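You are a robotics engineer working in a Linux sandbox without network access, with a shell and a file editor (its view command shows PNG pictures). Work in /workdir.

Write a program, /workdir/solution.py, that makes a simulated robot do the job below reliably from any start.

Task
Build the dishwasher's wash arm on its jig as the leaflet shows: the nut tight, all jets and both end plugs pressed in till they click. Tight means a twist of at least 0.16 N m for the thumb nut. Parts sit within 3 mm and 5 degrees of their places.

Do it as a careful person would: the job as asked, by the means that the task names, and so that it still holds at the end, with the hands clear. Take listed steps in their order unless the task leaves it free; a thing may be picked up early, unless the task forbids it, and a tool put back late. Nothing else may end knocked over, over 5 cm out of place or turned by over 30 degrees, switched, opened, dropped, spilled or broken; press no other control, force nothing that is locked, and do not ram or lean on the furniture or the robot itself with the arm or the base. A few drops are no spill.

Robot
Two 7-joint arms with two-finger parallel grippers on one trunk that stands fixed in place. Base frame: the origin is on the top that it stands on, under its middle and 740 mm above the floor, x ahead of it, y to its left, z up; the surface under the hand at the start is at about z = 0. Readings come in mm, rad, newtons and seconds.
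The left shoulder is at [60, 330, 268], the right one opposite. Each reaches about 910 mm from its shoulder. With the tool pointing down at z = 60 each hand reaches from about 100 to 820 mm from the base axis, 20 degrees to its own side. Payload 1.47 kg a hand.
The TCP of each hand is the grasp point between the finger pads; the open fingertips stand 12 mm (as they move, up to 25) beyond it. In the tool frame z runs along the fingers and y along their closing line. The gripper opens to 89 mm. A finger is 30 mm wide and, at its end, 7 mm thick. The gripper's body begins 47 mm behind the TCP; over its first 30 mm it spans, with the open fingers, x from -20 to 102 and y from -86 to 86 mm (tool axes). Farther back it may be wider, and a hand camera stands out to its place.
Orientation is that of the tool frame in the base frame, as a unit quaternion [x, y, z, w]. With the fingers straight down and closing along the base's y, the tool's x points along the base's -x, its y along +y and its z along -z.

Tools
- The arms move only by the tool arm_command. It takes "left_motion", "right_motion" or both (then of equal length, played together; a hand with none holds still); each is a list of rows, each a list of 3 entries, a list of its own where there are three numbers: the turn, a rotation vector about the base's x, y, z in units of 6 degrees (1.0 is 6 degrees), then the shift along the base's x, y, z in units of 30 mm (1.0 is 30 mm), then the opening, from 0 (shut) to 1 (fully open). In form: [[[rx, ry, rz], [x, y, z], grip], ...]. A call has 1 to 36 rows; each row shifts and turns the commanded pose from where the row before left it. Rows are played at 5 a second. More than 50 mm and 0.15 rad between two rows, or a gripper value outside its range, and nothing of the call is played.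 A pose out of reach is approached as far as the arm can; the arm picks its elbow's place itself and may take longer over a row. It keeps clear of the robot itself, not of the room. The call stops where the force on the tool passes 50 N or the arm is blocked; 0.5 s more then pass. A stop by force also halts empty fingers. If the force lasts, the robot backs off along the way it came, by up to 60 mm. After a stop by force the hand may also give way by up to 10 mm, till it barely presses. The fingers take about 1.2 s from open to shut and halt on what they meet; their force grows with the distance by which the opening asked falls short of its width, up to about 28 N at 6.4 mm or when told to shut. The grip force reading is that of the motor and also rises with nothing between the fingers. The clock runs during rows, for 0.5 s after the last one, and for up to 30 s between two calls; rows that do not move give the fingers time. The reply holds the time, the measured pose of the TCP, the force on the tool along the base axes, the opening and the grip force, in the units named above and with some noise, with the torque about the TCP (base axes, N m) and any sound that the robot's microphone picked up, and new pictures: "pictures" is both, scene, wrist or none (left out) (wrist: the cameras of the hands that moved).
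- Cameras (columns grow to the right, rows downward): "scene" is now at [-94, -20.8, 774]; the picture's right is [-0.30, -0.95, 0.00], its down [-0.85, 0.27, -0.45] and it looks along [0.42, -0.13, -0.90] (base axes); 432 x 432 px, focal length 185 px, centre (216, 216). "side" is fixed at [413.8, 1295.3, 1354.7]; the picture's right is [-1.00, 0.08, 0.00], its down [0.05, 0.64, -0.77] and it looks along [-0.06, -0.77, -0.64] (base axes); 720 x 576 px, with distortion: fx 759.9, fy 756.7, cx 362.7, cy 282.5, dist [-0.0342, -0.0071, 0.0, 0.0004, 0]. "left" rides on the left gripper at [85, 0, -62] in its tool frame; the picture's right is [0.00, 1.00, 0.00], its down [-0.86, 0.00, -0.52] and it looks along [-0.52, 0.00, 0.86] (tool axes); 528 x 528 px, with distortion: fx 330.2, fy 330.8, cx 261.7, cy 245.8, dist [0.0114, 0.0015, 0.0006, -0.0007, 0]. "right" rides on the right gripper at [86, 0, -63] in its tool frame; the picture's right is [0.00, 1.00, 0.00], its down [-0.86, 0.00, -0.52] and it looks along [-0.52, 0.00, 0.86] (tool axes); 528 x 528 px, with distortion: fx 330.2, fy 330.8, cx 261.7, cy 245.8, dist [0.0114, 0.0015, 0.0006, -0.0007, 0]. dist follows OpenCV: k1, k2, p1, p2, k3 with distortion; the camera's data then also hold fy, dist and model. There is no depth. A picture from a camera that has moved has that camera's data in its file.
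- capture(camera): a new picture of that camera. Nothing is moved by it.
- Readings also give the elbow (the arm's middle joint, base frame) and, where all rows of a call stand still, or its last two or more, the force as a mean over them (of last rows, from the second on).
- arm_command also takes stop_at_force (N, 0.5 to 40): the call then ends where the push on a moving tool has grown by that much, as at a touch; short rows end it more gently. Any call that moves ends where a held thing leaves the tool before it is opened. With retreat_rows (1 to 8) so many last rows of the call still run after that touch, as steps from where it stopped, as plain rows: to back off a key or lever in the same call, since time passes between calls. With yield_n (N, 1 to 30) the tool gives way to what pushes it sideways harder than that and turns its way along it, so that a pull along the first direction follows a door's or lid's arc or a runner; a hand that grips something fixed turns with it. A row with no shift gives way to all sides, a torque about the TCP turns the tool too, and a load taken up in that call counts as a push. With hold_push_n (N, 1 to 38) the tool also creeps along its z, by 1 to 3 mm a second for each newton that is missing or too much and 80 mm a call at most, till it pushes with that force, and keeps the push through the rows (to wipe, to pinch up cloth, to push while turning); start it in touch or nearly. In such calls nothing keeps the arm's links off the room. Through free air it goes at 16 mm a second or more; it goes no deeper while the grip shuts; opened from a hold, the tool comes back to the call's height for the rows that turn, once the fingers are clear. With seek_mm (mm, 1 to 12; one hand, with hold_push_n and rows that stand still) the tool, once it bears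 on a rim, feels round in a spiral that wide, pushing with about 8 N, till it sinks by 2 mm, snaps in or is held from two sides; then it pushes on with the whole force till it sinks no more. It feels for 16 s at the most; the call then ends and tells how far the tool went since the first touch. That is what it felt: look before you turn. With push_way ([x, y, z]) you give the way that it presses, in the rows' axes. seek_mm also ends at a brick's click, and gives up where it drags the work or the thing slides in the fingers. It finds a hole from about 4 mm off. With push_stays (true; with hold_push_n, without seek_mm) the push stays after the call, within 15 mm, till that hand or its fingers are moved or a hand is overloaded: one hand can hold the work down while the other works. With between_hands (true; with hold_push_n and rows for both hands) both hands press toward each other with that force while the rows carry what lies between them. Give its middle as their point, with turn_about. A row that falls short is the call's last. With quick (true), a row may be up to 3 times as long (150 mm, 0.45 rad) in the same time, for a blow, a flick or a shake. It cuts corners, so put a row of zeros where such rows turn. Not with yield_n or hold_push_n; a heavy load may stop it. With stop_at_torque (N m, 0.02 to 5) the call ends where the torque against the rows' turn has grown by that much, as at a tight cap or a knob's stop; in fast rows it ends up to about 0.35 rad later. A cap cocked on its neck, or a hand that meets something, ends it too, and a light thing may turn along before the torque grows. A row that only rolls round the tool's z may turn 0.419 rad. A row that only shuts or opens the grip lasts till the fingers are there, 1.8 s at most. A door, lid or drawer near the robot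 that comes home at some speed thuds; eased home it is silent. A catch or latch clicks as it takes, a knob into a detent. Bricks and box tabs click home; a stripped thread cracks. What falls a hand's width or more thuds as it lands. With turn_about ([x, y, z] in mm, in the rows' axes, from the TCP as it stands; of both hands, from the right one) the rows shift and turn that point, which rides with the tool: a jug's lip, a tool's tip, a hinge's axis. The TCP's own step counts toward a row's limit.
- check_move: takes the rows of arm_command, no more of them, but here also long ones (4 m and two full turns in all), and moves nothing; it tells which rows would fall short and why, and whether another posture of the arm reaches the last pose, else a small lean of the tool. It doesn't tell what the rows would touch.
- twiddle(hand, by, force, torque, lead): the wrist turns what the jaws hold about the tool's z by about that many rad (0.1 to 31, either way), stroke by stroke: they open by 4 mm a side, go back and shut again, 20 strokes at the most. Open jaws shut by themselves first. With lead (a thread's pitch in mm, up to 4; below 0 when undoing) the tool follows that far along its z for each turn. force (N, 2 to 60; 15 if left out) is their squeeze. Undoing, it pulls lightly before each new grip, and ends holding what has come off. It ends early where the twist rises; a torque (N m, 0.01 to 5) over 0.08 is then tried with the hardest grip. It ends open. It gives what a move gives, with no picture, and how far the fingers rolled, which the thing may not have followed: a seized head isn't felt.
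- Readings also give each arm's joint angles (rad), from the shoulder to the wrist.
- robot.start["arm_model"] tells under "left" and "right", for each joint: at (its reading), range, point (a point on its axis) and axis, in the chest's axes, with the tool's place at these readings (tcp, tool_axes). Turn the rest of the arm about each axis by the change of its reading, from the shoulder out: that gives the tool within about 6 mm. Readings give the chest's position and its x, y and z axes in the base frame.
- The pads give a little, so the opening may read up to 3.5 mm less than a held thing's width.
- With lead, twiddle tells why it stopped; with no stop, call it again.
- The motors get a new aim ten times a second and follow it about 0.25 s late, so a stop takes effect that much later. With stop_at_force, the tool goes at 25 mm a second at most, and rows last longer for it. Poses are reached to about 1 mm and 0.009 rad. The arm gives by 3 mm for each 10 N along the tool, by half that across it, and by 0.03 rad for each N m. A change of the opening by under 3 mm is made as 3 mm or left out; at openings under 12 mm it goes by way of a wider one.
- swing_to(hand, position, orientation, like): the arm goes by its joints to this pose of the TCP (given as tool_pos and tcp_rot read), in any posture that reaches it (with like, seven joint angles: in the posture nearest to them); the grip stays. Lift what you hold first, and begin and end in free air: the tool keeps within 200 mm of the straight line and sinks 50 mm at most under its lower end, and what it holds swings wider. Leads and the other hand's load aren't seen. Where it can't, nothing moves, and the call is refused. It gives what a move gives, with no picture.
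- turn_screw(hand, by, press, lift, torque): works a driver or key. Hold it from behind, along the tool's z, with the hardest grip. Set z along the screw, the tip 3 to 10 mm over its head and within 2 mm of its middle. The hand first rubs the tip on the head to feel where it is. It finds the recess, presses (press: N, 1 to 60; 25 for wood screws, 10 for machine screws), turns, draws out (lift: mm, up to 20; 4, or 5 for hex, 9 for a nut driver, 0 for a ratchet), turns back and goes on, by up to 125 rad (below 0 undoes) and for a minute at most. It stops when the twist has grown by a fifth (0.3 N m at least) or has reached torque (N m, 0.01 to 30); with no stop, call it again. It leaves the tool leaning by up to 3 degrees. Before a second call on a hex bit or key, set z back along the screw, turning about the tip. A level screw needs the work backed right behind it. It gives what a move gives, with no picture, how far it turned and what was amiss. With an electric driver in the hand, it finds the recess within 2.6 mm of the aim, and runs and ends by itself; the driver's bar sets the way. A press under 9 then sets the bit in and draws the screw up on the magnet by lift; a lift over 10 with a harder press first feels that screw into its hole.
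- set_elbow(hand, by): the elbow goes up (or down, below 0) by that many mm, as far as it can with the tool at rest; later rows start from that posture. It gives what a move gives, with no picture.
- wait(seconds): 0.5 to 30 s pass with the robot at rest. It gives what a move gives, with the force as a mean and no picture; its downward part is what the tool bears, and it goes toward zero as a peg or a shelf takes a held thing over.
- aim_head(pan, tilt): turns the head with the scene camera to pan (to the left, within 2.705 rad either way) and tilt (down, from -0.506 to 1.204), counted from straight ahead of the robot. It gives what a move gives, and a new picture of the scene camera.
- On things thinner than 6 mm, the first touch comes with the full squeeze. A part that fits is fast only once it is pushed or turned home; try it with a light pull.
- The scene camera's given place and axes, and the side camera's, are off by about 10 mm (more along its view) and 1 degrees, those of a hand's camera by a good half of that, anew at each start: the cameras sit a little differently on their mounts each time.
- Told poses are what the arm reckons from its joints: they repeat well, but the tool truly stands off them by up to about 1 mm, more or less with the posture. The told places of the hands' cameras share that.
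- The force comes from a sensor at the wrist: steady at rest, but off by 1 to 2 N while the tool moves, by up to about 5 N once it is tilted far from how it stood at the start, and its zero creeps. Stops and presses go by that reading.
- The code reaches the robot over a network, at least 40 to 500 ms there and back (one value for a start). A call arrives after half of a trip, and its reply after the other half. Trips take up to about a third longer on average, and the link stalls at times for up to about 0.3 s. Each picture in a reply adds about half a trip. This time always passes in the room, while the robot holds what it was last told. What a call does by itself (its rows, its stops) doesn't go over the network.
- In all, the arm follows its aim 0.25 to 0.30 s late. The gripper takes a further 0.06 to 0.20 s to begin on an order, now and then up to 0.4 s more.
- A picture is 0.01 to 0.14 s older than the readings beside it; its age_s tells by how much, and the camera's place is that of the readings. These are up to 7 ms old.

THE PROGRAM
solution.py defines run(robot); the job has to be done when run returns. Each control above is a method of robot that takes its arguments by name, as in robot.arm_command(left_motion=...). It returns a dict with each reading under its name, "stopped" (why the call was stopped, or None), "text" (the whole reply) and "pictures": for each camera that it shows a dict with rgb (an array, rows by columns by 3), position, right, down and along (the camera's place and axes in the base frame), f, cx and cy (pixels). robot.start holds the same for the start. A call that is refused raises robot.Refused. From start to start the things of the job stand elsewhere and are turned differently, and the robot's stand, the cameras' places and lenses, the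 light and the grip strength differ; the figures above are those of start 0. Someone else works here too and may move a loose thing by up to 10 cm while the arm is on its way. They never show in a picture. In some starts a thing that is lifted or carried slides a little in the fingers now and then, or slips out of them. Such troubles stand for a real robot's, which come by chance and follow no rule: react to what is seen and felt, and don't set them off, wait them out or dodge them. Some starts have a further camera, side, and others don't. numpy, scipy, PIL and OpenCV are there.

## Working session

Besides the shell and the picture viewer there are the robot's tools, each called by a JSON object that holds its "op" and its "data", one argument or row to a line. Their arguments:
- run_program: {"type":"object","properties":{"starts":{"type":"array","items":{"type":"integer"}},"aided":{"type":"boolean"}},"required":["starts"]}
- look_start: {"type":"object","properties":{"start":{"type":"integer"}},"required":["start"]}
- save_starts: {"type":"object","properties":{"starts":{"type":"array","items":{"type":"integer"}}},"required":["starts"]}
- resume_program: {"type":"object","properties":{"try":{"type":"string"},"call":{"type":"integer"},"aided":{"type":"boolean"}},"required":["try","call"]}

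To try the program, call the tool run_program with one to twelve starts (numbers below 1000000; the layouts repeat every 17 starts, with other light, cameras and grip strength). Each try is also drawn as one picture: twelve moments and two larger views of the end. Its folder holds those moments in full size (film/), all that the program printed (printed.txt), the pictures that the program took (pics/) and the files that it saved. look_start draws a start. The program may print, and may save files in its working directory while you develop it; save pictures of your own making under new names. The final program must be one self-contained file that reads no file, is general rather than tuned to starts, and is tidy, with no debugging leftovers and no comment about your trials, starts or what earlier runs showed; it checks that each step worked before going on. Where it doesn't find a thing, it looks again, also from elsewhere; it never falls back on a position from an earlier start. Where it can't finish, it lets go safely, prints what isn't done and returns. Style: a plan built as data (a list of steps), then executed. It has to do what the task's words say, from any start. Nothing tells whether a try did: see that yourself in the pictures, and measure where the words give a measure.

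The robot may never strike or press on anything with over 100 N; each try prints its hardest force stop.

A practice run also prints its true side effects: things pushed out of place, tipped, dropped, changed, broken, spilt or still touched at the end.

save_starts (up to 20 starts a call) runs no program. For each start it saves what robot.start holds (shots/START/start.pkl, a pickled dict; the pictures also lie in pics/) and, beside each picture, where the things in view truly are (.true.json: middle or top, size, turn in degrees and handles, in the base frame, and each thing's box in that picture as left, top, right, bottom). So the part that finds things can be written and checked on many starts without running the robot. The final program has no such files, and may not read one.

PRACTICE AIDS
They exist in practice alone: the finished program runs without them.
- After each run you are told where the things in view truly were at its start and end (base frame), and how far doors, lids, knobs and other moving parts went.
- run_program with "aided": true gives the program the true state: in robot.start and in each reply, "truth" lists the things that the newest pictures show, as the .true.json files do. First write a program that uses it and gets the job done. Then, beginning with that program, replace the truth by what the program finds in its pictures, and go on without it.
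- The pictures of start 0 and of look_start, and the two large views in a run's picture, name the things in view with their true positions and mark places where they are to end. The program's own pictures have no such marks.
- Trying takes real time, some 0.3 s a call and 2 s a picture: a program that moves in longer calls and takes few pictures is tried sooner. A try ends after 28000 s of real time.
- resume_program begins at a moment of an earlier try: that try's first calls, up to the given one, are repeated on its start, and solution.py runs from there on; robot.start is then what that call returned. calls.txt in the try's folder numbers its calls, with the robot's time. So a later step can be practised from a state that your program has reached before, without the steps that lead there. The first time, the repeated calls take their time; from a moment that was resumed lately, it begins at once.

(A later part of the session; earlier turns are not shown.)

```bash
cd /workdir && cat dev/p1.py dev/p2.py
```

```text
"""Builds the dishwasher's wash arm on its jig, as the leaflet shows.

The job is the list PLAN at the end of this file. Everything is found with the two hand
cameras, which are first calibrated on the holes of the wash arm. Lengths are in mm and angles
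in degrees, in the robot's base frame unless said otherwise.
"""
import itertools
from contextlib import suppress
from dataclasses import dataclass, field

import cv2
import numpy as np
from scipy.ndimage import binary_fill_holes, map_coordinates
from scipy.optimize import least_squares
from scipy.spatial.transform import Rotation

# ------------------------------------------------------------------------------------ geometry

UP = np.array([0.0, 0.0, 1.0])
TOOL_DOWN = np.diag([-1.0, 1.0, -1.0])


def unit(v):
    return np.asarray(v, float) / np.linalg.norm(v, axis=-1, keepdims=True)


def wrap(angle):
    return (angle + 180) % 360 - 180


def bearing(v):
    return np.degrees(np.arctan2(v[1], v[0]))


def heading(angle):
    return np.array([np.cos(np.radians(angle)), np.sin(np.radians(angle)), 0.0])


def corner_angle(a, b, opposite):
    """The angle between the sides a and b of a triangle."""
    return np.degrees(np.arccos(np.clip((a * a + b * b - opposite * opposite) / (2 * a * b), -1, 1)))


def turn(rotvec):
    return Rotation.from_rotvec(np.radians(rotvec)).as_matrix()


def turn_onto(a, b):
    """The smallest rotation that takes direction a to direction b."""
    axis = np.cross(a, b)
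    size = np.linalg.norm(axis)
    if size < 1e-9:
        return np.eye(3) if np.dot(a, b) > 0 else turn(180 * unit(np.cross(a, [0.6, 0.8, 0.01])))
    return turn(axis / size * np.degrees(np.arctan2(size, np.dot(a, b))))


def attitude(yaw, pitch=0.0, roll=0.0):
    """A tool orientation. At yaw 0 the camera looks along +x; pitch swings the fingers that way."""
    return Rotation.from_euler("ZYX", [yaw, -pitch, roll], degrees=True).as_matrix() @ TOOL_DOWN


def angles(R):
    """The yaw, pitch and roll of a tool orientation."""
    return Rotation.from_matrix(R @ TOOL_DOWN).as_euler("ZYX", degrees=True) * [1, -1, 1]


class Pose:
    """A position p and a rotation matrix R. Calling it carries points out of its frame."""

    def __init__(self, p=(0, 0, 0), R=np.eye(3)):
        self.p, self.R = np.array(p, float), np.array(R, float)

    def __call__(self, points):
        return np.asarray(points, float) @ self.R.T + self.p

    def __mul__(self, other):
        return Pose(self(other.p), self.R @ other.R)

    def inverse(self):
        return Pose(-self.R.T @ self.p, self.R.T)

    def shifted(self, shift):
        return Pose(self.p + shift, self.R)

    def at_height(self, z):
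        return Pose([*self.p[:2], z], self.R)

    def toward(self, other, share):
        swing = Rotation.from_matrix(other.R @ self.R.T).as_rotvec(degrees=True)
        return Pose(self.p + share * (other.p - self.p), turn(share * swing) @ self.R)

    def error_to(self, other):
        swing = Rotation.from_matrix(other.R @ self.R.T).magnitude()
        return np.linalg.norm(other.p - self.p), np.degrees(swing)

    @property
    def axis(self):
        return self.R[:, 2]

    @property
    def stance(self):
        """The tilt of its axis to the nearest quarter turn: 0 is upright, 180 is upside down."""
        return 90 * round(np.degrees(np.arccos(np.clip(self.axis[2], -1, 1))) / 90)

    @property
    def lying(self):
        return self.stance == 90


def flat_pose(x, y, z, yaw):
    return Pose([x, y, z], turn(yaw * UP))


def disc(radius, z=0.0):
    """Points round a level circle."""
    around = np.linspace(0, 2 * np.pi, 32, endpoint=False)
    return np.column_stack([radius * np.cos(around), radius * np.sin(around), np.full(32, float(z))])


def corners(low, high):
    return np.array(list(itertools.product(*zip(low, high))), float)


def box_points(low, high, spacing):
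    """Points all over the faces of a box."""
    ticks = [np.linspace(a, b, int(abs(b - a) / spacing) + 2) for a, b in zip(low, high)]
    grid = np.stack(np.meshgrid(*ticks), -1).reshape(-1, 3)
    return grid[(np.isclose(grid, low) | np.isclose(grid, high)).any(1)]


class Solid:
    """An obstacle: a box between two corners in a frame, widened in x and y by a radius."""

    def __init__(self, frame, low, high, radius=0.0):
        self.local = frame.inverse()
        self.middle, self.half = np.add(low, high) / 2, np.abs(np.subtract(high, low)) / 2
        self.radius = radius
        rim = disc(radius)[::2] if radius else np.zeros((1, 3))
        self.hull = frame(np.unique(box_points(low, high, 80), axis=0)[:, None] + rim).reshape(-1, 3)
        self.low, self.high = self.hull.min(0), self.hull.max(0)

    def distance(self, points):
        q = np.abs(self.local(points) - self.middle) - self.half
        side = (np.linalg.norm(np.maximum(q[:, :2], 0), axis=1)
                + np.minimum(q[:, :2].max(1), 0) - self.radius)
        return (np.hypot(np.maximum(side, 0), np.maximum(q[:, 2], 0))
                + np.minimum(np.maximum(side, q[:, 2]), 0))


def post(frame, radius, bottom, top):
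    return Solid(frame, (0, 0, bottom), (0, 0, top), radius)


def clearance(points, solids, enough=25.0):
    """The least distance from the points to the solids, up to `enough`."""
    points = points[np.argsort(points[:, 2])]
    lows, highs = np.minimum.accumulate(points), np.maximum.accumulate(points)
    for solid in solids:
        last = points[:, 2].searchsorted(solid.high[2] + enough) - 1
        if last >= 0 and max(*(lows[last] - solid.high), *(solid.low - highs[last])) < enough:
            enough = min(enough, solid.distance(points[:last + 1]).min())
    return enough


# ----------------------------------------------------------------------------------- the things

@dataclass(frozen=True)
class Kind:
    """A turned part. Its frame has z along its axis and the origin on the face that bears."""
    name: str
    colour: str
    radius: float
    height: float
    top_radius: float
    taper: float = 0.0
    stem_radius: float = 0.0
    stem: float = 0.0

    def pieces(self):
        """The corners of its convex pieces."""
        head = [(self.radius, 0), (self.radius, self.height - self.taper),
                (self.top_radius, self.height)]
        stem = [(self.stem_radius, -self.stem), (self.stem_radius, 0)]
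        return [np.concatenate([disc(r, z) for r, z in profile])
                for profile in ([head, stem] if self.stem else [head])]

    @property
    def middle(self):
        return (self.height - self.stem) / 2 * UP


RING = Kind("bearing ring", "brown", 15.4, 9, 15.4)
NUT = Kind("thumb nut", "green", 17.0, 18, 17.0)
BLUE_JET = Kind("blue jet", "blue", 8.5, 16, 4.5, 4, 4.2, 10)
ORANGE_JET = Kind("orange jet", "orange", 10.5, 16, 6.5, 4, 5.8, 10)
PLUG = Kind("end plug", "black", 10.4, 21, 8.9, 1.5, 5.6, 12)
WASH_ARM = Kind("wash arm", "steel", 27, 24, 27)
JETS = (BLUE_JET, ORANGE_JET)

# The wash arm and the jig have their long side along their y.
ARM_END = 190.0
ARM_HOLES = {0: 6.3, 42: 4.6, -42: 4.6, 77: 4.6, -77: 4.6, 112: 4.6, -112: 4.6,
             152: 6.3, -152: 6.3}
ARM_WIDTHS = ((70, 27), (110, 23), (ARM_END, 19))
PLATE_TOP, COLLAR_TOP, COLLAR_RADIUS = 10.0, 30.0, 19.0
SPINDLE_SHOULDER, SPINDLE_TOP = 71.5, 84.0
ARM_SEAT = COLLAR_TOP + RING.height
ARM_TOP = ARM_SEAT + WASH_ARM.height
NUT_SEAT = ARM_TOP + RING.height
TRAY_TOP, TRAY_RIM = 16.0, 24.0
HOLED_LEVELS = (TRAY_TOP, ARM_TOP)


@dataclass(eq=False)
class Part:
    """A part that is "loose", "fitted" or "lost"; a lost one keeps the pose where it was last."""
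    kind: Kind
    pose: Pose = None
    state: str = "lost"
    failed_grasps: list = field(default_factory=list)
    pressed_home: int = 0

    @property
    def middle(self):
        return self.pose(self.kind.middle)

    @property
    def upset(self):
        """Whether it must be turned over before it can be fitted."""
        return self.pose.stance != (90 if self.kind is PLUG else 0)

    def is_at(self, seat, across, along):
        x, y, z = seat.inverse()(self.pose.p)
        return np.hypot(x, y) < across and abs(z) < along and abs(self.pose.axis @ seat.axis) > 0.9

    def solids(self):
        kind = self.kind
        if kind is WASH_ARM:
            return [Solid(self.pose, (-w, -y, 0), (w, y, kind.height)) for y, w in ARM_WIDTHS]
        return [post(self.pose, kind.radius, 0, kind.height),
                post(self.pose, kind.stem_radius, -kind.stem, 0)]

    def points(self):
        """Points on its surface, in its own frame."""
        if self.kind is WASH_ARM:
            return np.concatenate([box_points((-w, -y, 0), (w, y, self.kind.height), 12)
                                   for y, w in ARM_WIDTHS])
        return np.concatenate(self.kind.pieces())[::2]


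def jig_solids(jig):
    solids = [Solid(jig, (-40, -160, 0), (40, 160, PLATE_TOP)), post(jig, COLLAR_RADIUS, 0, COLLAR_TOP),
              post(jig, 6, 0, SPINDLE_TOP)]
    for end in (-1, 1):
        solids.append(Solid(jig, (-25, 125 * end, 0), (25, 145 * end, ARM_SEAT)))
        solids += [Solid(jig, (17 * s, 125 * end, 0), (25 * s, 145 * end, 56)) for s in (-1, 1)]
    return solids


def wall_solid(jig):
    """The work top ends at a wall, beyond the jets' tray."""
    return Solid(jig, (-700, -600, 0), (700, -465, 900))


def leaflet_solids(foot):
    """The leaflet on its stand; `foot` is the middle of its lower edge, with x pointing back."""
    sheet = foot * Pose(R=turn([0, 27, 0]))
    return [Solid(sheet, (0, -215, 0), (25, 215, 300)), Solid(foot, (135, -215, 0), (200, 215, 265)),
            Solid(foot, (70, -215, 0), (200, 215, 120))]


SHOULDERS = {"left": np.array([60.0, 330.0, 0.0]), "right": np.array([60.0, -330.0, 0.0])}
WORK_TOP = Solid(Pose(), (-300, -900, -80), (1100, 900, 0))
ROBOT_SOLIDS = [Solid(Pose(), (-60, -29, 0), (80, 29, 102)), post(Pose(), 57, 0, 20),
                Solid(Pose(), (-150, -30, 0), (30, 30, 750)),
                *(post(Pose(p), 66, 0, 330) for p in SHOULDERS.values())]


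def fingertip(opening):
    """How far the fingertips stand beyond the TCP."""
    return np.interp(opening, [0, 18, 31, 44, 62, 89], [24.3, 25.3, 25.1, 23.8, 20.6, 12.4])


def finger_boxes(opening):
    """The corners of the boxes that make up both fingers, in the tool frame."""
    h, tip = opening / 2, fingertip(opening)
    finger = [(15, h + 7, tip - 14, tip), (15, h + 12, tip - 38, tip - 14),
              (15, h + 20, tip - 52, tip - 38), (17, h + 33, tip - 60, tip - 52),
              (17, h + 43, tip - 67, tip - 60), (20, min(h + 52, 86), tip - 95, tip - 67)]
    return [((-x, side * h, z0), (x, side * y, z1)) for x, y, z0, z1 in finger for side in (-1, 1)]


HAND_POINTS = np.concatenate([box_points(low, high, 11) for low, high in (
    ((-20, -52, -77), (37, 52, -47)), ((-38, -52, -170), (38, 52, -77)),
    ((-58, -25, -115), (-38, 25, -78)), ((70, -15, -75), (104, 15, -55)),
    ((38, -16, -125), (70, 16, -75)), ((70, -15, -102), (116, 15, -75)), ((-48, -48, -300), (48, 48, -170)))])


def gripper_points(opening):
    return np.concatenate([HAND_POINTS] + [box_points(*box, 7) for box in finger_boxes(opening)])


# --------------------------------------------------------------------------------------- motion

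FULL_OPENING = 88.8
REACH = 730.0
SHOULDER_HEIGHT, UPPER_ARM, FOREARM, WRIST_OFFSET, WRIST_TO_TCP = 268.0, 298.0, 351.0, 76.0, 247.0
UPPER_ARM_KINK, FOREARM_KINK = 10.2, 12.7
GIVE = np.array([0.15, 0.15, 0.3])
PRESS_FORCE = 33.0
CAMERA, LINE_OF_SIGHT = np.array([85.0, 0.0, -62.0]), unit([-0.52, 0.0, 0.86])


class Trouble(Exception):
    """Something did not go as planned; the step may be tried again."""


class DeadEnd(Trouble):
    """Trouble that another try would not mend."""


def viewpoint(point, distance, yaw, pitch):
    """The tool pose from which the hand's camera looks at a point."""
    R = attitude(yaw, pitch)
    return Pose(point - R @ (CAMERA + distance * LINE_OF_SIGHT), R)


class Hand:
    """One arm with its gripper. Moves are reckoned from the measured pose and then checked."""

    def __init__(self, robot, side, readings):
        self.robot, self.side, self.readings = robot, side, readings
        self.shoulder, self.outward = SHOULDERS[side], np.sign(SHOULDERS[side][1])
        self.opening = FULL_OPENING
        self.mount = np.zeros(6)
        self.part = None
        self.hold = None
        self.clicked = False
        self.rest_force = np.zeros(3)

    def reading(self, name):
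        return np.array(self.readings[f"{self.side}_{name}"], float)

    @property
    def pose(self):
        return Pose(self.reading("tool_pos"), Rotation.from_quat(self.reading("tcp_rot")).as_matrix())

    @property
    def width(self):
        return float(self.reading("gripper_width"))

    def twist(self, pose):
        """The wrist's turn in a pose, from 0 at one end of its travel to 360 at the other."""
        return (angles(pose.R)[0] - bearing(pose.p - self.shoulder)) % 360

    def span(self, point):
        return np.linalg.norm((point - self.shoulder)[:2])

    def posture(self, pose):
        """The joint angles, elbow and wrist with which the arm reaches a pose without leaning sideways.

        The angles are those of the right arm; on the left one, every other joint counts the other way.
        """
        shoulder = self.shoulder + SHOULDER_HEIGHT * UP
        flange = pose.p - WRIST_TO_TCP * pose.axis - shoulder
        forearm = turn_onto(UP, heading(bearing(flange)))
        for _ in range(3):
            wrist = flange - WRIST_OFFSET * unit(np.cross(pose.axis, np.cross(forearm[:, 2], pose.axis)))
            reach = np.linalg.norm(wrist)
            slope = np.degrees(np.arccos(wrist[2] / reach))
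            lean = slope - corner_angle(UPPER_ARM, reach, FOREARM)
            dip = slope + corner_angle(FOREARM, reach, UPPER_ARM) + FOREARM_KINK
            forearm = Rotation.from_euler("ZY", [bearing(wrist), dip], degrees=True).as_matrix()
        swivel, bend, roll = Rotation.from_matrix(forearm.T @ pose.R).as_euler("ZYZ", degrees=True)
        elbow = UPPER_ARM * turn(lean * forearm[:, 1]) @ UP
        lean -= UPPER_ARM_KINK
        return np.array([bearing(wrist), lean, 0, dip - lean, swivel, bend, wrap(roll + 180)]), shoulder + elbow, shoulder + wrist

    def strain(self, pose):
        """Positive where the elbow would lean back into the room, or the arm fold up, or the wrist flip."""
        (swing, lean, _, fold, swivel, bend, _), _, _ = self.posture(pose)
        most_lean = np.interp(swing * self.outward, [10, 30], [37, 52])
        return 5 * max(-lean - most_lean, fold - 177, 2 * (15 - bend), abs(swivel) - 120)

    def forearm(self, pose):
        return np.linspace(*self.posture(pose)[1:], 8)

    @property
    def elbow_out(self):
        """How far the elbow sticks out sideways while it is not ahead of the shoulder."""
        x, y, _ = self.reading("elbow") - self.shoulder
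        return y * self.outward - max(x, 0)

    def order(self, control, **arguments):
        try:
            reply = getattr(self.robot, control)(**arguments)
        except self.robot.Refused as refusal:
            raise Trouble(f"the robot refused: {refusal}") from refusal
        self.readings.update(reply)
        self.clicked |= "snap" in reply["text"]
        if self.part and "left the tool" in (reply["stopped"] or ""):
            raise Trouble(f"the {self.part_with('lost').kind.name} slipped out")
        return reply

    def part_with(self, state):
        """Notes that the held part is no longer held, and returns it."""
        part, self.part = self.part, None
        part.pose, part.state = self.pose * self.hold, state
        return part

    def play(self, rows, **options):
        for first in range(0, len(rows), 36):
            reply = self.order("arm_command", **{f"{self.side}_motion": rows[first:first + 36]},
                               **options)
            if reply["stopped"]:
                break
        return reply

    def row(self, shift=(0, 0, 0), swing=(0, 0, 0)):
        return [[float(a) / 6 for a in swing], [float(a) / 30 for a in shift],
                self.opening / FULL_OPENING]

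    def rows(self, poses):
        rows = []
        for a, b in zip([self.pose] + poses, poses):
            rows.append(self.row(b.p - a.p, Rotation.from_matrix(b.R @ a.R.T).as_rotvec(degrees=True)))
        return rows

    def path(self, corners, step=45.0, unwind=True):
        """Poses through the corners. With `unwind` the wrist turns the way that its travel allows."""
        poses, here = [], self.pose
        wrist = np.degrees(self.reading("joint angles")[6]) * self.outward
        twist = wrist + 180 + wrap(self.twist(here) - wrist - 180)
        for there in corners:
            change = wrap(self.twist(there) - twist)
            if unwind and not -8 < twist + change < 368:
                change = self.twist(there) - twist
            sweep = wrap(bearing(there.p - self.shoulder) - bearing(here.p - self.shoulder))
            start, end = angles(here.R), angles(there.R)
            end[0] = start[0] + change + sweep
            count = int(max(np.linalg.norm(there.p - here.p) / step,
                            np.linalg.norm(end - start) / 8)) + 1
            poses += [Pose(here.p + (there.p - here.p) * k, attitude(*(start + (end - start) * k)))
                      for k in np.arange(1, count + 1) / count]
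            here, twist = there, twist + change
        return poses

    def can_follow(self, poses):
        rows = self.rows(poses[:-1][::len(poses) // 34 + 1] + poses[-1:])
        try:
            return "fall short" not in self.robot.check_move(**{f"{self.side}_motion": rows})["text"]
        except self.robot.Refused:
            return False

    def follow(self, poses):
        """Moves through some poses. If it is stopped, it backs off along them."""
        way = [self.pose] + poses
        stopped = self.play(self.rows(poses) + [self.row()])["stopped"]
        if stopped:
            reached = np.argmin([sum(self.pose.error_to(pose)) for pose in way])
            self.play(self.rows(self.path(way[reached::-1][:3], 20, unwind=False)))
            raise Trouble(f"the {self.side} hand was stopped: {stopped}")

    def go(self, goal, within=2.5):
        """Moves straight to a pose in free air and corrects until it is there."""
        for _ in range(5):
            distance, swing = self.pose.error_to(goal)
            if distance <= within and swing <= 0.7 * within:
                return
            self.follow(self.path([goal if distance > 3 else self.pose.toward(goal, 0.65)], unwind=False))
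        distance, swing = self.pose.error_to(goal)
        if distance > within + 2 or swing > 2.5:
            raise Trouble(f"the {self.side} hand did not reach its goal")

    def straighten(self):
        """Brings the elbow back over the line from shoulder to hand, clear of the room."""
        here, mirror = self.pose, -self.outward
        like = np.radians(self.posture(here)[0]) * [mirror, 1, mirror, 1, mirror, 1, mirror]
        change = np.abs(like - self.reading("joint angles"))
        if change[2] > 0.3 and (change.max() < 1.2 or here.p[2] > 250):
            with suppress(Trouble):
                self.order("swing_to", hand=self.side, position=here.p.tolist(), like=like.tolist(),
                           orientation=Rotation.from_matrix(here.R).as_quat().tolist())

    def shift(self, shift, step=45.0, **options):
        count = int(np.linalg.norm(shift) / step) + 1
        return self.play([self.row(np.asarray(shift) / count)] * count + [self.row()], **options)

    def feel(self, shift, force=5.0, step=4.0):
        """Moves slowly out of free air until it touches. Returns whether it did."""
        self.clicked, self.rest_force = False, self.reading("contact_force")
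        return bool(self.shift(shift, step, stop_at_force=force)["stopped"])

    def press(self, goal, way, rim=np.inf):
        """Pushes toward a pose in growing steps, straight and without side load, until it clicks.

        Gives up early if it is held up farther off than `rim`. Returns how far short it stays.
        """
        give = goal.R @ np.diag(GIVE) @ goal.R.T
        for _ in range(14):
            force, gap = self.reading("contact_force") - self.rest_force, (goal.p - self.pose.p) @ way
            push = -force @ way
            if self.clicked or gap < -6 or push > (12 if gap > rim else PRESS_FORCE):
                break
            swing = Rotation.from_matrix(goal.R @ self.pose.R.T).as_rotvec(degrees=True)
            step = give @ (min(12, PRESS_FORCE + 4 - push) * way + 0.7 * (force + push * way))
            if self.play([self.row(step, 0.7 * swing)])["stopped"]:
                break
        self.shift(give @ (self.reading("contact_force") - self.rest_force))
        return gap

    def seek(self, way, force, radius):
        """Feels round for a hole while it pushes along a way."""
        self.play([self.row()] * 3, hold_push_n=force, seek_mm=radius, push_way=way.tolist())

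    def jaws(self, opening):
        self.opening = float(np.clip(opening, 0, FULL_OPENING))
        self.play([self.row()] * 3)

    def look(self):
        picture = self.robot.capture(camera=self.side)["pictures"][self.side]
        return View(picture, self.pose, self.width, self.mount)

    def body(self):
        """Points on the hand and on what it holds, in the tool frame."""
        points = gripper_points(self.width if self.part else self.opening)
        return np.concatenate([points, self.hold(self.part.points())]) if self.part else points
```

```bash
cd /workdir && cat dev/p3.py
```

```text
# --------------------------------------------------------------------------------------- vision

def brush(radius):
    return cv2.getStructuringElement(cv2.MORPH_ELLIPSE, (2 * radius + 1, 2 * radius + 1))


class View:
    """A picture from a hand's camera, balanced so that the work top is white."""

    def __init__(self, picture, tool, width, mount):
        u, _, vt = np.linalg.svd(np.array([picture[k] for k in ("right", "down", "along")]).T)
        self.told, self.tool = Pose(picture["position"], u @ vt), tool
        self.focal = np.array([picture["f"], picture.get("fy", picture["f"])])
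        self.centre = np.array([picture["cx"], picture["cy"]]) - 0.5
        self.lens = np.array(picture.get("dist", np.zeros(5)), float)
        rgb = cv2.GaussianBlur(picture["rgb"].astype(np.float32), (0, 0), 0.8)
        grey = rgb.mean(2)
        low, high = np.percentile(grey, [60, 90])
        rgb /= np.median(rgb[(grey >= low) & (grey <= high)], 0)
        red, green, blue = np.moveaxis(rgb, 2, 0)
        self.light = rgb.mean(2)
        self.warmth = (red - blue) / (3 * self.light + 0.15)
        self.greenness = (green - (red + blue) / 2) / (3 * self.light + 0.15)
        self.ground = cv2.morphologyEx(self.light, cv2.MORPH_CLOSE, np.ones((71, 71), np.uint8))
        boxes = finger_boxes(width) + [((-20, -52, -70), (37, 52, -47))]
        self.gripper = [tool(corners(*box)) for box in boxes]
        self.remount(mount)

    def remount(self, mount):
        """Corrects the camera's told place by a shift and a turn in its own axes."""
        self.camera = self.told * Pose(mount[:3], turn(mount[3:6]))
        self.local = self.camera.inverse()
        self.calibrated = mount.any()

    @property
    def fingers(self):
        return self.paint(self.gripper, 4 if self.calibrated else 16)

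    def distort(self, flat):
        k1, k2, p1, p2, k3 = self.lens
        x, y = np.clip(flat[..., 0], -1.2, 1.2), np.clip(flat[..., 1], -1.2, 1.2)
        r = x * x + y * y
        radial = r * (k1 + r * (k2 + r * k3))
        return np.stack([x * radial + 2 * p1 * x * y + p2 * (r + 2 * x * x),
                         y * radial + p1 * (r + 2 * y * y) + 2 * p2 * x * y], -1)

    def project(self, points):
        q = self.local(points)
        flat = q[..., :2] / np.maximum(q[..., 2:], 5)
        return (flat + self.distort(flat)) * self.focal + self.centre

    def on_level(self, pixels, z):
        """Where the rays through the pixels meet a level plane."""
        flat = seen = (np.asarray(pixels, float) - self.centre) / self.focal
        for _ in range(4):
            flat = seen - self.distort(flat)
        ray = np.concatenate([flat, np.ones_like(flat[..., :1])], -1) @ self.camera.R.T
        return self.camera.p + ray * (z - self.camera.p[2]) / np.minimum(ray[..., 2:], -0.05)

    def area(self, pixels, middle, z):
        """The area that a patch of pixels covers on a level plane."""
        spot, right, down = self.on_level(middle + [[0, 0], [1, 0], [0, 1]], z)
        return pixels.sum() * np.linalg.norm(np.cross(right - spot, down - spot))

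    def paint(self, pieces, grow=0):
        """The pixels that convex pieces cover."""
        mask = np.zeros(self.light.shape, np.uint8)
        for piece in pieces:
            ahead = piece[self.local(piece)[:, 2] > 5]
            if len(ahead):
                hull = cv2.convexHull(np.round(self.project(ahead) * 4).astype(np.int32))
                cv2.fillConvexPoly(mask, hull, 1, shift=2)
        return cv2.dilate(mask, brush(grow)) > 0

    def shows(self, pixels, hidden):
        """Which of the pixels lie in the picture and are not hidden."""
        limit = np.array(hidden.shape[::-1]) - 4
        column, row = np.clip(np.round(pixels), 0, limit).astype(int).T
        return ((pixels > 3) & (pixels < limit)).all(-1) & ~hidden[row, column]

    def evidence(self, colour):
        """An image that is positive on things of this colour."""
        if colour == "black":
            coloured = np.maximum(np.abs(self.warmth) - 0.075, self.greenness - 0.065)
            return 0.41 - self.light / np.maximum(self.ground, 0.7) - 20 * np.maximum(coloured, 0)
        return {"blue": np.minimum(-self.warmth - 0.135, 0.2 - 4 * self.greenness),
                "orange": self.warmth - 0.2, "brown": self.warmth - 0.075,
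                "green": self.greenness - 0.065}[colour]


def blobs(mask, smallest):
    """The box (left, top, width, height), middle and pixels of each patch in a mask."""
    _, labels, stats, middles = cv2.connectedComponentsWithStats(mask.astype(np.uint8))
    return [(stats[k, :4], middles[k], labels == k)
            for k in range(1, len(stats)) if stats[k, 4] >= smallest]


def outline(view, pieces, pose):
    """Points of a model that lie on its outline in a view, with the outward normals there."""
    flats = [view.project(pose(piece)).astype(np.float32) for piece in pieces]
    hulls = [cv2.convexHull(flat, returnPoints=False)[:, 0] for flat in flats]
    anchors, normals = [], []
    for piece, flat, hull in zip(pieces, flats, hulls):
        others = [f[h] for f, h in zip(flats, hulls) if f is not flat]
        for a, b in zip(hull, np.roll(hull, -1)):
            edge = flat[b] - flat[a]
            normal = np.array([edge[1], -edge[0]]) / (np.linalg.norm(edge) + 1e-6)
            normal *= np.sign(normal @ (flat[a] - flat.mean(0)))
            count = min(int(np.linalg.norm(edge) / 3) + 1, 30)
            for k in (np.arange(count) + 0.5) / count:
                pixel = tuple(map(float, flat[a] + k * edge))
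                if all(cv2.pointPolygonTest(other, pixel, True) < -1.5 for other in others):
                    anchors.append(piece[a] + k * (piece[b] - piece[a]))
                    normals.append(normal)
    return np.reshape(anchors, (-1, 3)), np.reshape(normals, (-1, 2))


def visible_outline(view, pieces, pose, hidden):
    """The points of an outline that can be seen, their pixels and normals, and the count of all points."""
    anchors, normals = outline(view, pieces, pose)
    pixels = view.project(pose(anchors))
    seen = view.shows(pixels + 2 * normals, hidden) & view.shows(pixels - 2 * normals, hidden)
    return anchors[seen], pixels[seen], normals[seen], len(anchors)


def sample(image, pixels):
    return map_coordinates(image, [pixels[..., 1], pixels[..., 0]], order=1, mode="nearest")


def steepest_fall(image, pixels, normals, reach):
    """Along each normal, the nearby point where the image falls most steeply."""
    steps = np.arange(-reach - 1, reach + 1.01, 0.25)
    values = sample(image, pixels[:, None] + steps[None, :, None] * normals[:, None])
    fall = values[:, :-8] - values[:, 8:]
    peak = np.maximum(fall - 0.7 * fall.max(1, keepdims=True), 0) + 1e-9
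    peak *= np.abs(np.arange(fall.shape[1]) - fall.argmax(1)[:, None]) <= 5
    return pixels + normals * (peak @ steps[4:-4] / peak.sum(1))[:, None]


def fit_outline(sights, pieces, pose_of, start, reaches=(4, 2, 2), spread=30.0):
    """Fits a model to the edges in some views.

    Each sight is a view, an image that is high inside the model, and the pixels to ignore.
    `pose_of` gives the model's pose for some values, which begin at `start` and are expected
    within `spread` of zero. Returns the values and the share of the outline that agrees.
    """
    values, agreement = np.array(start, float), 0.0
    for reach in reaches:
        marks, total = [], 0
        for view, image, hidden in sights:
            anchors, pixels, normals, count = visible_outline(view, pieces, pose_of(values), hidden)
            total += count
            if len(anchors) >= 6:
                marks.append((view, anchors, normals, steepest_fall(image, pixels, normals, reach)))
        if not marks:
            return values, 0.0

        def misfit(x):
            pose, blur = pose_of(x[:-1]), x[-1]
            return np.concatenate([((view.project(pose(anchors)) - edges) * normals).sum(1) + blur
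                                   for view, anchors, normals, edges in marks] + [x[:-1] / spread, x[-1:]])

        result = least_squares(misfit, [*values, 0], loss="cauchy", f_scale=0.8, max_nfev=25)
        values = result.x[:-1]
        agreement = (np.abs(result.fun[:-len(result.x)]) < 1.0).sum() / total
    return values, agreement


def sight_hole(view, pose, radius, hidden, reaches=(3, 2)):
    """The true middle of a dark hole that is expected in the xy plane of a pose, or None."""
    values, agreement = fit_outline([(view, -view.light, hidden)], [disc(radius)],
                                    lambda x: pose * Pose([*x, 0]), [0, 0], reaches)
    return pose([*values, 0]) if agreement > 0.7 else None


# The wash arm is known by its row of holes.

def hole_pose(arm, y):
    return arm * Pose([0, y, WASH_ARM.height])


def find_wash_arm(view, level, near=None):
    """Looks for the wash arm lying at a level. Returns its pose and the pixel of each hole seen."""
    top, spots = level + WASH_ARM.height, []
    for (_, _, width, height), middle, pixels in blobs((view.light < 0.55 * view.ground) & ~view.fingers, 15):
        if 30 < view.area(pixels, middle, top) < 230 and pixels.sum() > 0.55 * width * height:
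            spots.append(view.on_level(middle, top))
    spots, rows = np.reshape(spots, (-1, 3)), np.array(sorted(ARM_HOLES))
    best, best_score = None, 3.4 if near else 6.0
    stretch, stray = (0.06, 20) if view.calibrated else (0.18, 30)
    for a, b in itertools.combinations(spots, 2):
        a, b = (a, b) if a[1] < b[1] else (b, a)
        length = np.linalg.norm(b - a)
        for first, last in itertools.combinations(rows, 2):
            if last - first < 100 or abs(length / (last - first) - 1) > stretch:
                continue
            holes = a + (rows[:, None] - first) * (b - a) / (last - first)
            if near and np.linalg.norm((holes[4] - near.p)[:2]) > stray:
                continue
            gaps = np.linalg.norm(holes[:, None] - spots, axis=2)
            score = np.maximum(1 - (gaps.min(1) / 4) ** 2, 0).sum() - abs(length / (last - first) - 1)
            if score > best_score:
                best, best_score = (flat_pose(*holes[4, :2], level, bearing(b - a) - 90), gaps), score
    if best is None:
        return None, {}
    pose, gaps = best
    if near and pose.R[:, 1] @ near.R[:, 1] < 0:
        pose, gaps = pose * Pose(R=turn(180 * UP)), gaps[::-1]
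    seen = {}
    for y, gap in zip(rows, gaps):
        if gap.min() < 4:
            middle = sight_hole(view, Pose(spots[gap.argmin()]), ARM_HOLES[y], view.fingers)
            if middle is not None:
                seen[y] = view.project(middle)
    return (pose, seen) if len(seen) >= 3 else (None, {})


def adjust(sightings, arm, mount, free_mount):
    """Fits the wash arm's pose, and the camera's mount if it is free, to the holes seen.

    Returns the pose, the mount and the typical misfit in pixels.
    """
    def unpack(x):
        return (flat_pose(*(arm.p + x[:3]), bearing(arm.R[:, 0]) + x[3]),
                x[4:] if free_mount else mount)

    def misfit(x):
        pose, mounted = unpack(x)
        parts = [x[2:3] * (1.5 if free_mount else 20), x[4:7] / 30, x[7:] / 3]
        for view, seen in sightings:
            view.remount(mounted)
            holes = pose([[0, y, WASH_ARM.height] for y in seen])
            parts.append((view.project(holes) - list(seen.values())).ravel())
        return np.concatenate(parts)

    start = np.concatenate([np.zeros(4), mount if free_mount else []])
    best = least_squares(misfit, start, loss="soft_l1", f_scale=0.5).x
    return *unpack(best), np.percentile(np.abs(misfit(best)), 75)


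# The jig is a dark plate with a bright collar in its middle.

JIG_PIECES = [corners((-40, -160, 0), (40, 160, PLATE_TOP))] + [
    corners((-25, 125 * end, 0), (25, 145 * end, 56)) for end in (-1, 1)]
SPINDLE_PIECES = [np.concatenate([disc(radius, bottom), disc(radius, top)]) for radius, bottom, top
                  in ((COLLAR_RADIUS, COLLAR_TOP - 0.5, COLLAR_TOP), (7, COLLAR_TOP, SPINDLE_TOP))]


def find_jig(views, around):
    """The jig's pose from several views of the place around a point, or None."""
    step, ticks = 2.0, np.arange(-400, 401, 2.0)
    grid = np.stack(np.meshgrid(around[0] + ticks, around[1] + ticks, [PLATE_TOP]), -1)[:, :, 0]
    votes, count = np.zeros(grid.shape[:2], np.float32), np.zeros(grid.shape[:2], np.float32)
    for view in views:
        pixels = view.project(grid.reshape(-1, 3))
        seen = view.shows(pixels, view.fingers).reshape(votes.shape)
        light = sample(view.light, pixels).reshape(votes.shape)
        votes += seen * np.where(light < 0.42, 1, -1)
        count += seen
    votes /= np.maximum(count, 1)
    offsets = np.stack(np.meshgrid(*[np.arange(-180, 181, step)] * 2, [0]), -1)[:, :, 0]
    found = []
    for yaw in range(-90, 90, 3):
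        x, y, _ = np.abs(np.moveaxis(offsets @ turn(yaw * UP), 2, 0))
        plate = (x < 40) & (y < 160) & (np.hypot(x, y) > 28)
        pattern = (plate / plate.sum() - ((x < 54) & (y < 174) & ((x > 44) | (y > 164))) / 5000)
        _, score, _, (column, row) = cv2.minMaxLoc(cv2.filter2D(votes, -1, pattern.astype(np.float32)))
        found.append((score, flat_pose(*grid[row, column, :2], 0, yaw)))
    score, jig = max(found, key=lambda pair: pair[0])
    if score < 0.9:
        return None
    moved, _ = fit_outline([(view, -view.light, view.fingers) for view in views], JIG_PIECES[:1],
                           lambda x: jig * flat_pose(x[0], x[1], 0, x[2]), [0, 0, 0], (8, 4, 2))
    jig = jig * flat_pose(moved[0], moved[1], 0, moved[2])
    sights = [(view, view.light, view.fingers | view.paint([jig(SPINDLE_PIECES[1])], 1)) for view in views]
    moved, agreement = fit_outline(sights, SPINDLE_PIECES[:1], lambda x: jig * Pose(x), [0, 0, 0])
    return jig * Pose(moved) if agreement > 0.3 else None


# The leaflet is known by its pictures of a blue and an orange jet, which stand side by side.

ICON_HEIGHT, ICON_GAP = 116.0, 79.5
BLUE_ICON = np.array([59.0, 135.0, 0.0])


def icons(view, colour):
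    rim = np.pad(view.fingers[2:-2, 2:-2], 2, constant_values=True)
    return [view.on_level(middle, ICON_HEIGHT)
            for (_, _, width, height), middle, pixels in blobs(view.evidence(colour) > 0.03, 60)
            if pixels.sum() > 0.55 * width * height and not (pixels & rim).any()
            and 200 < view.area(pixels, middle, ICON_HEIGHT) < 600]


def find_leaflet(views, arm):
    """The pose of the middle of the lower edge of the leaflet behind the wash arm, or None."""
    found = []
    for view in views:
        for blue, orange in itertools.product(icons(view, "blue"), icons(view, "orange")):
            yaw = wrap(bearing(blue - orange) - 90)
            foot = blue - turn(yaw * UP) @ BLUE_ICON
            behind_arm = foot[0] - arm.p[0] > 120 and abs(foot[1] - arm.p[1]) < 300
            if abs(np.linalg.norm(blue - orange) - ICON_GAP) < 9 and abs(yaw) < 35 and behind_arm:
                found.append([*foot[:2], 0, yaw])
    return flat_pose(*np.median(found, 0)) if found else None


# Small parts are known by their colour and outline.

def resting_poses(kind, level):
    """The ways in which a part can rest at a level, each with a handicap if it is unusual."""
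    poses = [Pose((level + kind.stem) * UP)]
    if kind.stem:
        poses.append(Pose((level + kind.height) * UP, turn([180, 0, 0])))
    if kind in JETS and level in HOLED_LEVELS:
        poses.append(Pose(level * UP))
    poses += [Pose((level + kind.radius) * UP, turn_onto(UP, heading(yaw)))
              for yaw in range(0, 360 if kind.stem else 180, 15)]
    return [(pose, 0.08 * (Part(kind, pose).upset and kind not in JETS)) for pose in poses]


def best_of_each_stance(ranked, count):
    """The first few of each stance from a list whose entries begin with a pose."""
    return [entry for stance in (0, 90, 180)
            for entry in [entry for entry in ranked if entry[0].stance == stance][:count]]


def pieces_in_sight(kind, pose):
    """The pieces of a part, without the stem if that is down a hole."""
    in_hole = pose.stance == 0 and any(abs(pose.p[2] - level) < 3 for level in HOLED_LEVELS)
    return kind.pieces()[:1] if in_hole else kind.pieces()


class Scan:
    """The pixels of a view that have the colour of one kind of part.

    What lies on the `ignored` solids does not count; the `screens` may hide a part that is lower.
    """

    def __init__(self, view, kind, ignored, screens):
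        self.view, self.kind, self.image = view, kind, view.evidence(kind.colour)
        self.blind = view.fingers | view.paint([s.hull for s in ignored], 2)
        mask = cv2.morphologyEx(np.uint8((self.image > 0) & ~self.blind), cv2.MORPH_OPEN, brush(1))
        self.mask = binary_fill_holes(mask) & ~self.blind
        self.cover = np.zeros(mask.shape, np.float32)
        for solid in sorted(screens, key=lambda solid: solid.high[2]):
            self.cover[view.paint([solid.hull], 2)] = solid.high[2]

    def hidden(self, height):
        """The pixels that tell nothing about a part whose middle is at a height."""
        return self.blind | ((self.cover > height) & ~self.mask)

    def silhouette(self, pose, grow=0):
        return self.view.paint([pose(piece) for piece in pieces_in_sight(self.kind, pose)], grow)

    def size(self, point):
        """The part's radius in pixels, were it at a point."""
        return self.view.focal[0] * self.kind.radius / max(self.view.local(point)[2], 20)

    def match(self, pose):
        """How well the pixels agree with a part in a pose, and the share of it that can be seen."""
        middle = pose(self.kind.middle)
        pixel, size = self.view.project(middle), self.size(middle)
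        if (pixel < size).any() or (pixel > np.array(self.mask.shape[::-1]) - size).any():
            return 0.0, 0.0
        model = self.silhouette(pose)
        shown = model & ~self.hidden(middle[2])
        around = cv2.circle(np.zeros(model.shape, np.uint8), tuple(map(int, pixel)), int(2.8 * size), 1, -1)
        either = shown | (self.mask & (around > 0))
        return (np.count_nonzero(shown & self.mask) / (np.count_nonzero(either) + 1),
                np.count_nonzero(shown) / (np.count_nonzero(model) + 1))

    def guesses(self, levels):
        """For each patch of a fitting size, the resting poses that cover it best."""
        for (left, top, width, height), middle, pixels in blobs(self.mask, 50):
            size = self.size(self.view.on_level(middle, 10))
            too_warm = self.kind is RING and np.median(self.view.warmth[pixels]) > 0.3
            cut_off = pixels[[0, -1]].any() or pixels[:, [0, -1]].any()
            if too_warm or cut_off or not 1 < max(width, height) / size < 7:
                continue
            margin, play = int(3 * size) + 4, int(size) + 1
            window = np.s_[max(top - margin, 0):top + height + margin,
                           max(left - margin, 0):left + width + margin]
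            trials = []
            for level in levels(lambda z: self.view.on_level(middle, z)):
                votes = np.pad(np.where(pixels, 1, np.where(self.hidden(level + 4), 0, -1))[window], play)
                for pose, handicap in resting_poses(self.kind, level):
                    centre = pose(self.kind.middle)
                    start = self.view.on_level(middle, centre[2])
                    model = self.silhouette(pose.shifted(start - centre))[window]
                    scores = cv2.matchTemplate(np.float32(votes), np.float32(model), cv2.TM_CCORR)
                    best = middle + cv2.minMaxLoc(scores)[3] - play
                    trials.append((pose.shifted(self.view.on_level(best, centre[2]) - centre), handicap))
            yield from best_of_each_stance(sorted(trials, key=lambda trial: -self.match(trial[0])[0]), 3)

    def nozzle(self, pose):
        """Between -1 and 1: whether a jet's dark nozzle shows where it should; 0 if it cannot show."""
        view, top = self.view, pose * Pose(self.kind.height * UP)
        facing = unit(view.camera.p - top.p) @ pose.axis
        if self.kind not in JETS or facing < 0.4 or self.match(pose)[1] < 0.7:
            return 0.0
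        inner, outer, around = (sample(view.light, view.project(top(disc(r)))) for r in (0.5, 1.2, 3.3))
        return np.clip(10 * (0.87 - min(*inner, *outer) / np.percentile(around, 15)), -1, 1)


def joint_match(scans, pose):
    matches, shares = np.array([scan.match(pose) for scan in scans]).T
    return matches @ shares ** 2 / max(shares @ shares, 0.4)


def refine(scans, rough):
    """Fits a resting pose to the edges in the scans.

    Returns it, and the share of its outline that is crisp, which tells a black part from its shadow.
    """
    kind = scans[0].kind
    pieces = pieces_in_sight(kind, rough)

    def pose_of(x):
        return Pose(rough.p + [x[0], x[1], 0], turn(x[2] * rough.lying * UP) @ rough.R)

    sights = [(scan.view, scan.image, scan.hidden(rough(kind.middle)[2]))
              for scan in scans if scan.match(rough)[1] > 0.3]
    pose = pose_of(fit_outline(sights, pieces, pose_of, [0, 0, 0])[0])
    crisp = []
    for view, image, hidden in sights:
        _, pixels, normals, _ = visible_outline(view, pieces, pose, hidden)
        near, far = (sample(image, pixels - k * normals) - sample(image, pixels + k * normals) for k in (1.5, 4.5))
        crisp += list(near > 0.5 * far + 0.02)
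    return pose, np.mean(crisp or [0])


def find_parts(scans, levels, expected=()):
    """The parts that the scans agree on, as (match, pose), the best match first.

    `levels` tells the surfaces along a line of sight. Poses that are `expected` are preferred,
    and a single scan, which cannot tell heights, keeps to their heights.
    """
    kind, found = scans[0].kind, []
    guesses = [(pose, -0.05) for pose in expected]
    for pose, handicap in itertools.chain(*(scan.guesses(levels) for scan in scans)):
        rises = [abs(pose.p[2] - other.p[2]) for other in expected
                 if np.linalg.norm(pose.p - other.p) < 25 and pose.axis @ other.axis > 0.85]
        if rises and min(rises) < 2:
            guesses.append((pose, -0.05))
        elif not rises or len(scans) > 1:
            guesses.append((pose, handicap))
    while guesses:
        rated = sorted(((pose, handicap, joint_match(scans, pose) - handicap) for pose, handicap in guesses),
                       key=lambda rating: -rating[2])
        leader, _, best = rated[0]
        if best < 0.5:
            break
        close = [r for r in rated if r[2] > best - 0.25 and np.linalg.norm(r[0].p - leader.p) < 30]
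        rivals = []
        for rough, handicap, _ in best_of_each_stance(sorted(close, key=lambda r: r[0] not in expected), 3):
            pose, crisp = refine(scans, rough)
            nozzle = np.mean([scan.nozzle(pose) for scan in scans])
            rivals.append((joint_match(scans, pose) + 0.6 * crisp * (kind is PLUG) + 0.15 * nozzle - handicap, pose))
        pose = max(rivals, key=lambda rival: rival[0])[1]
        found.append((joint_match(scans, pose), pose))
        for scan in scans:
            explained = scan.silhouette(pose, 3)
            scan.blind, scan.mask = scan.blind | explained, scan.mask & ~explained
        guesses = [(pose, handicap) for pose, handicap, score in rated[1:] if score > 0.3]
    return sorted(found, key=lambda pair: -pair[0])
```

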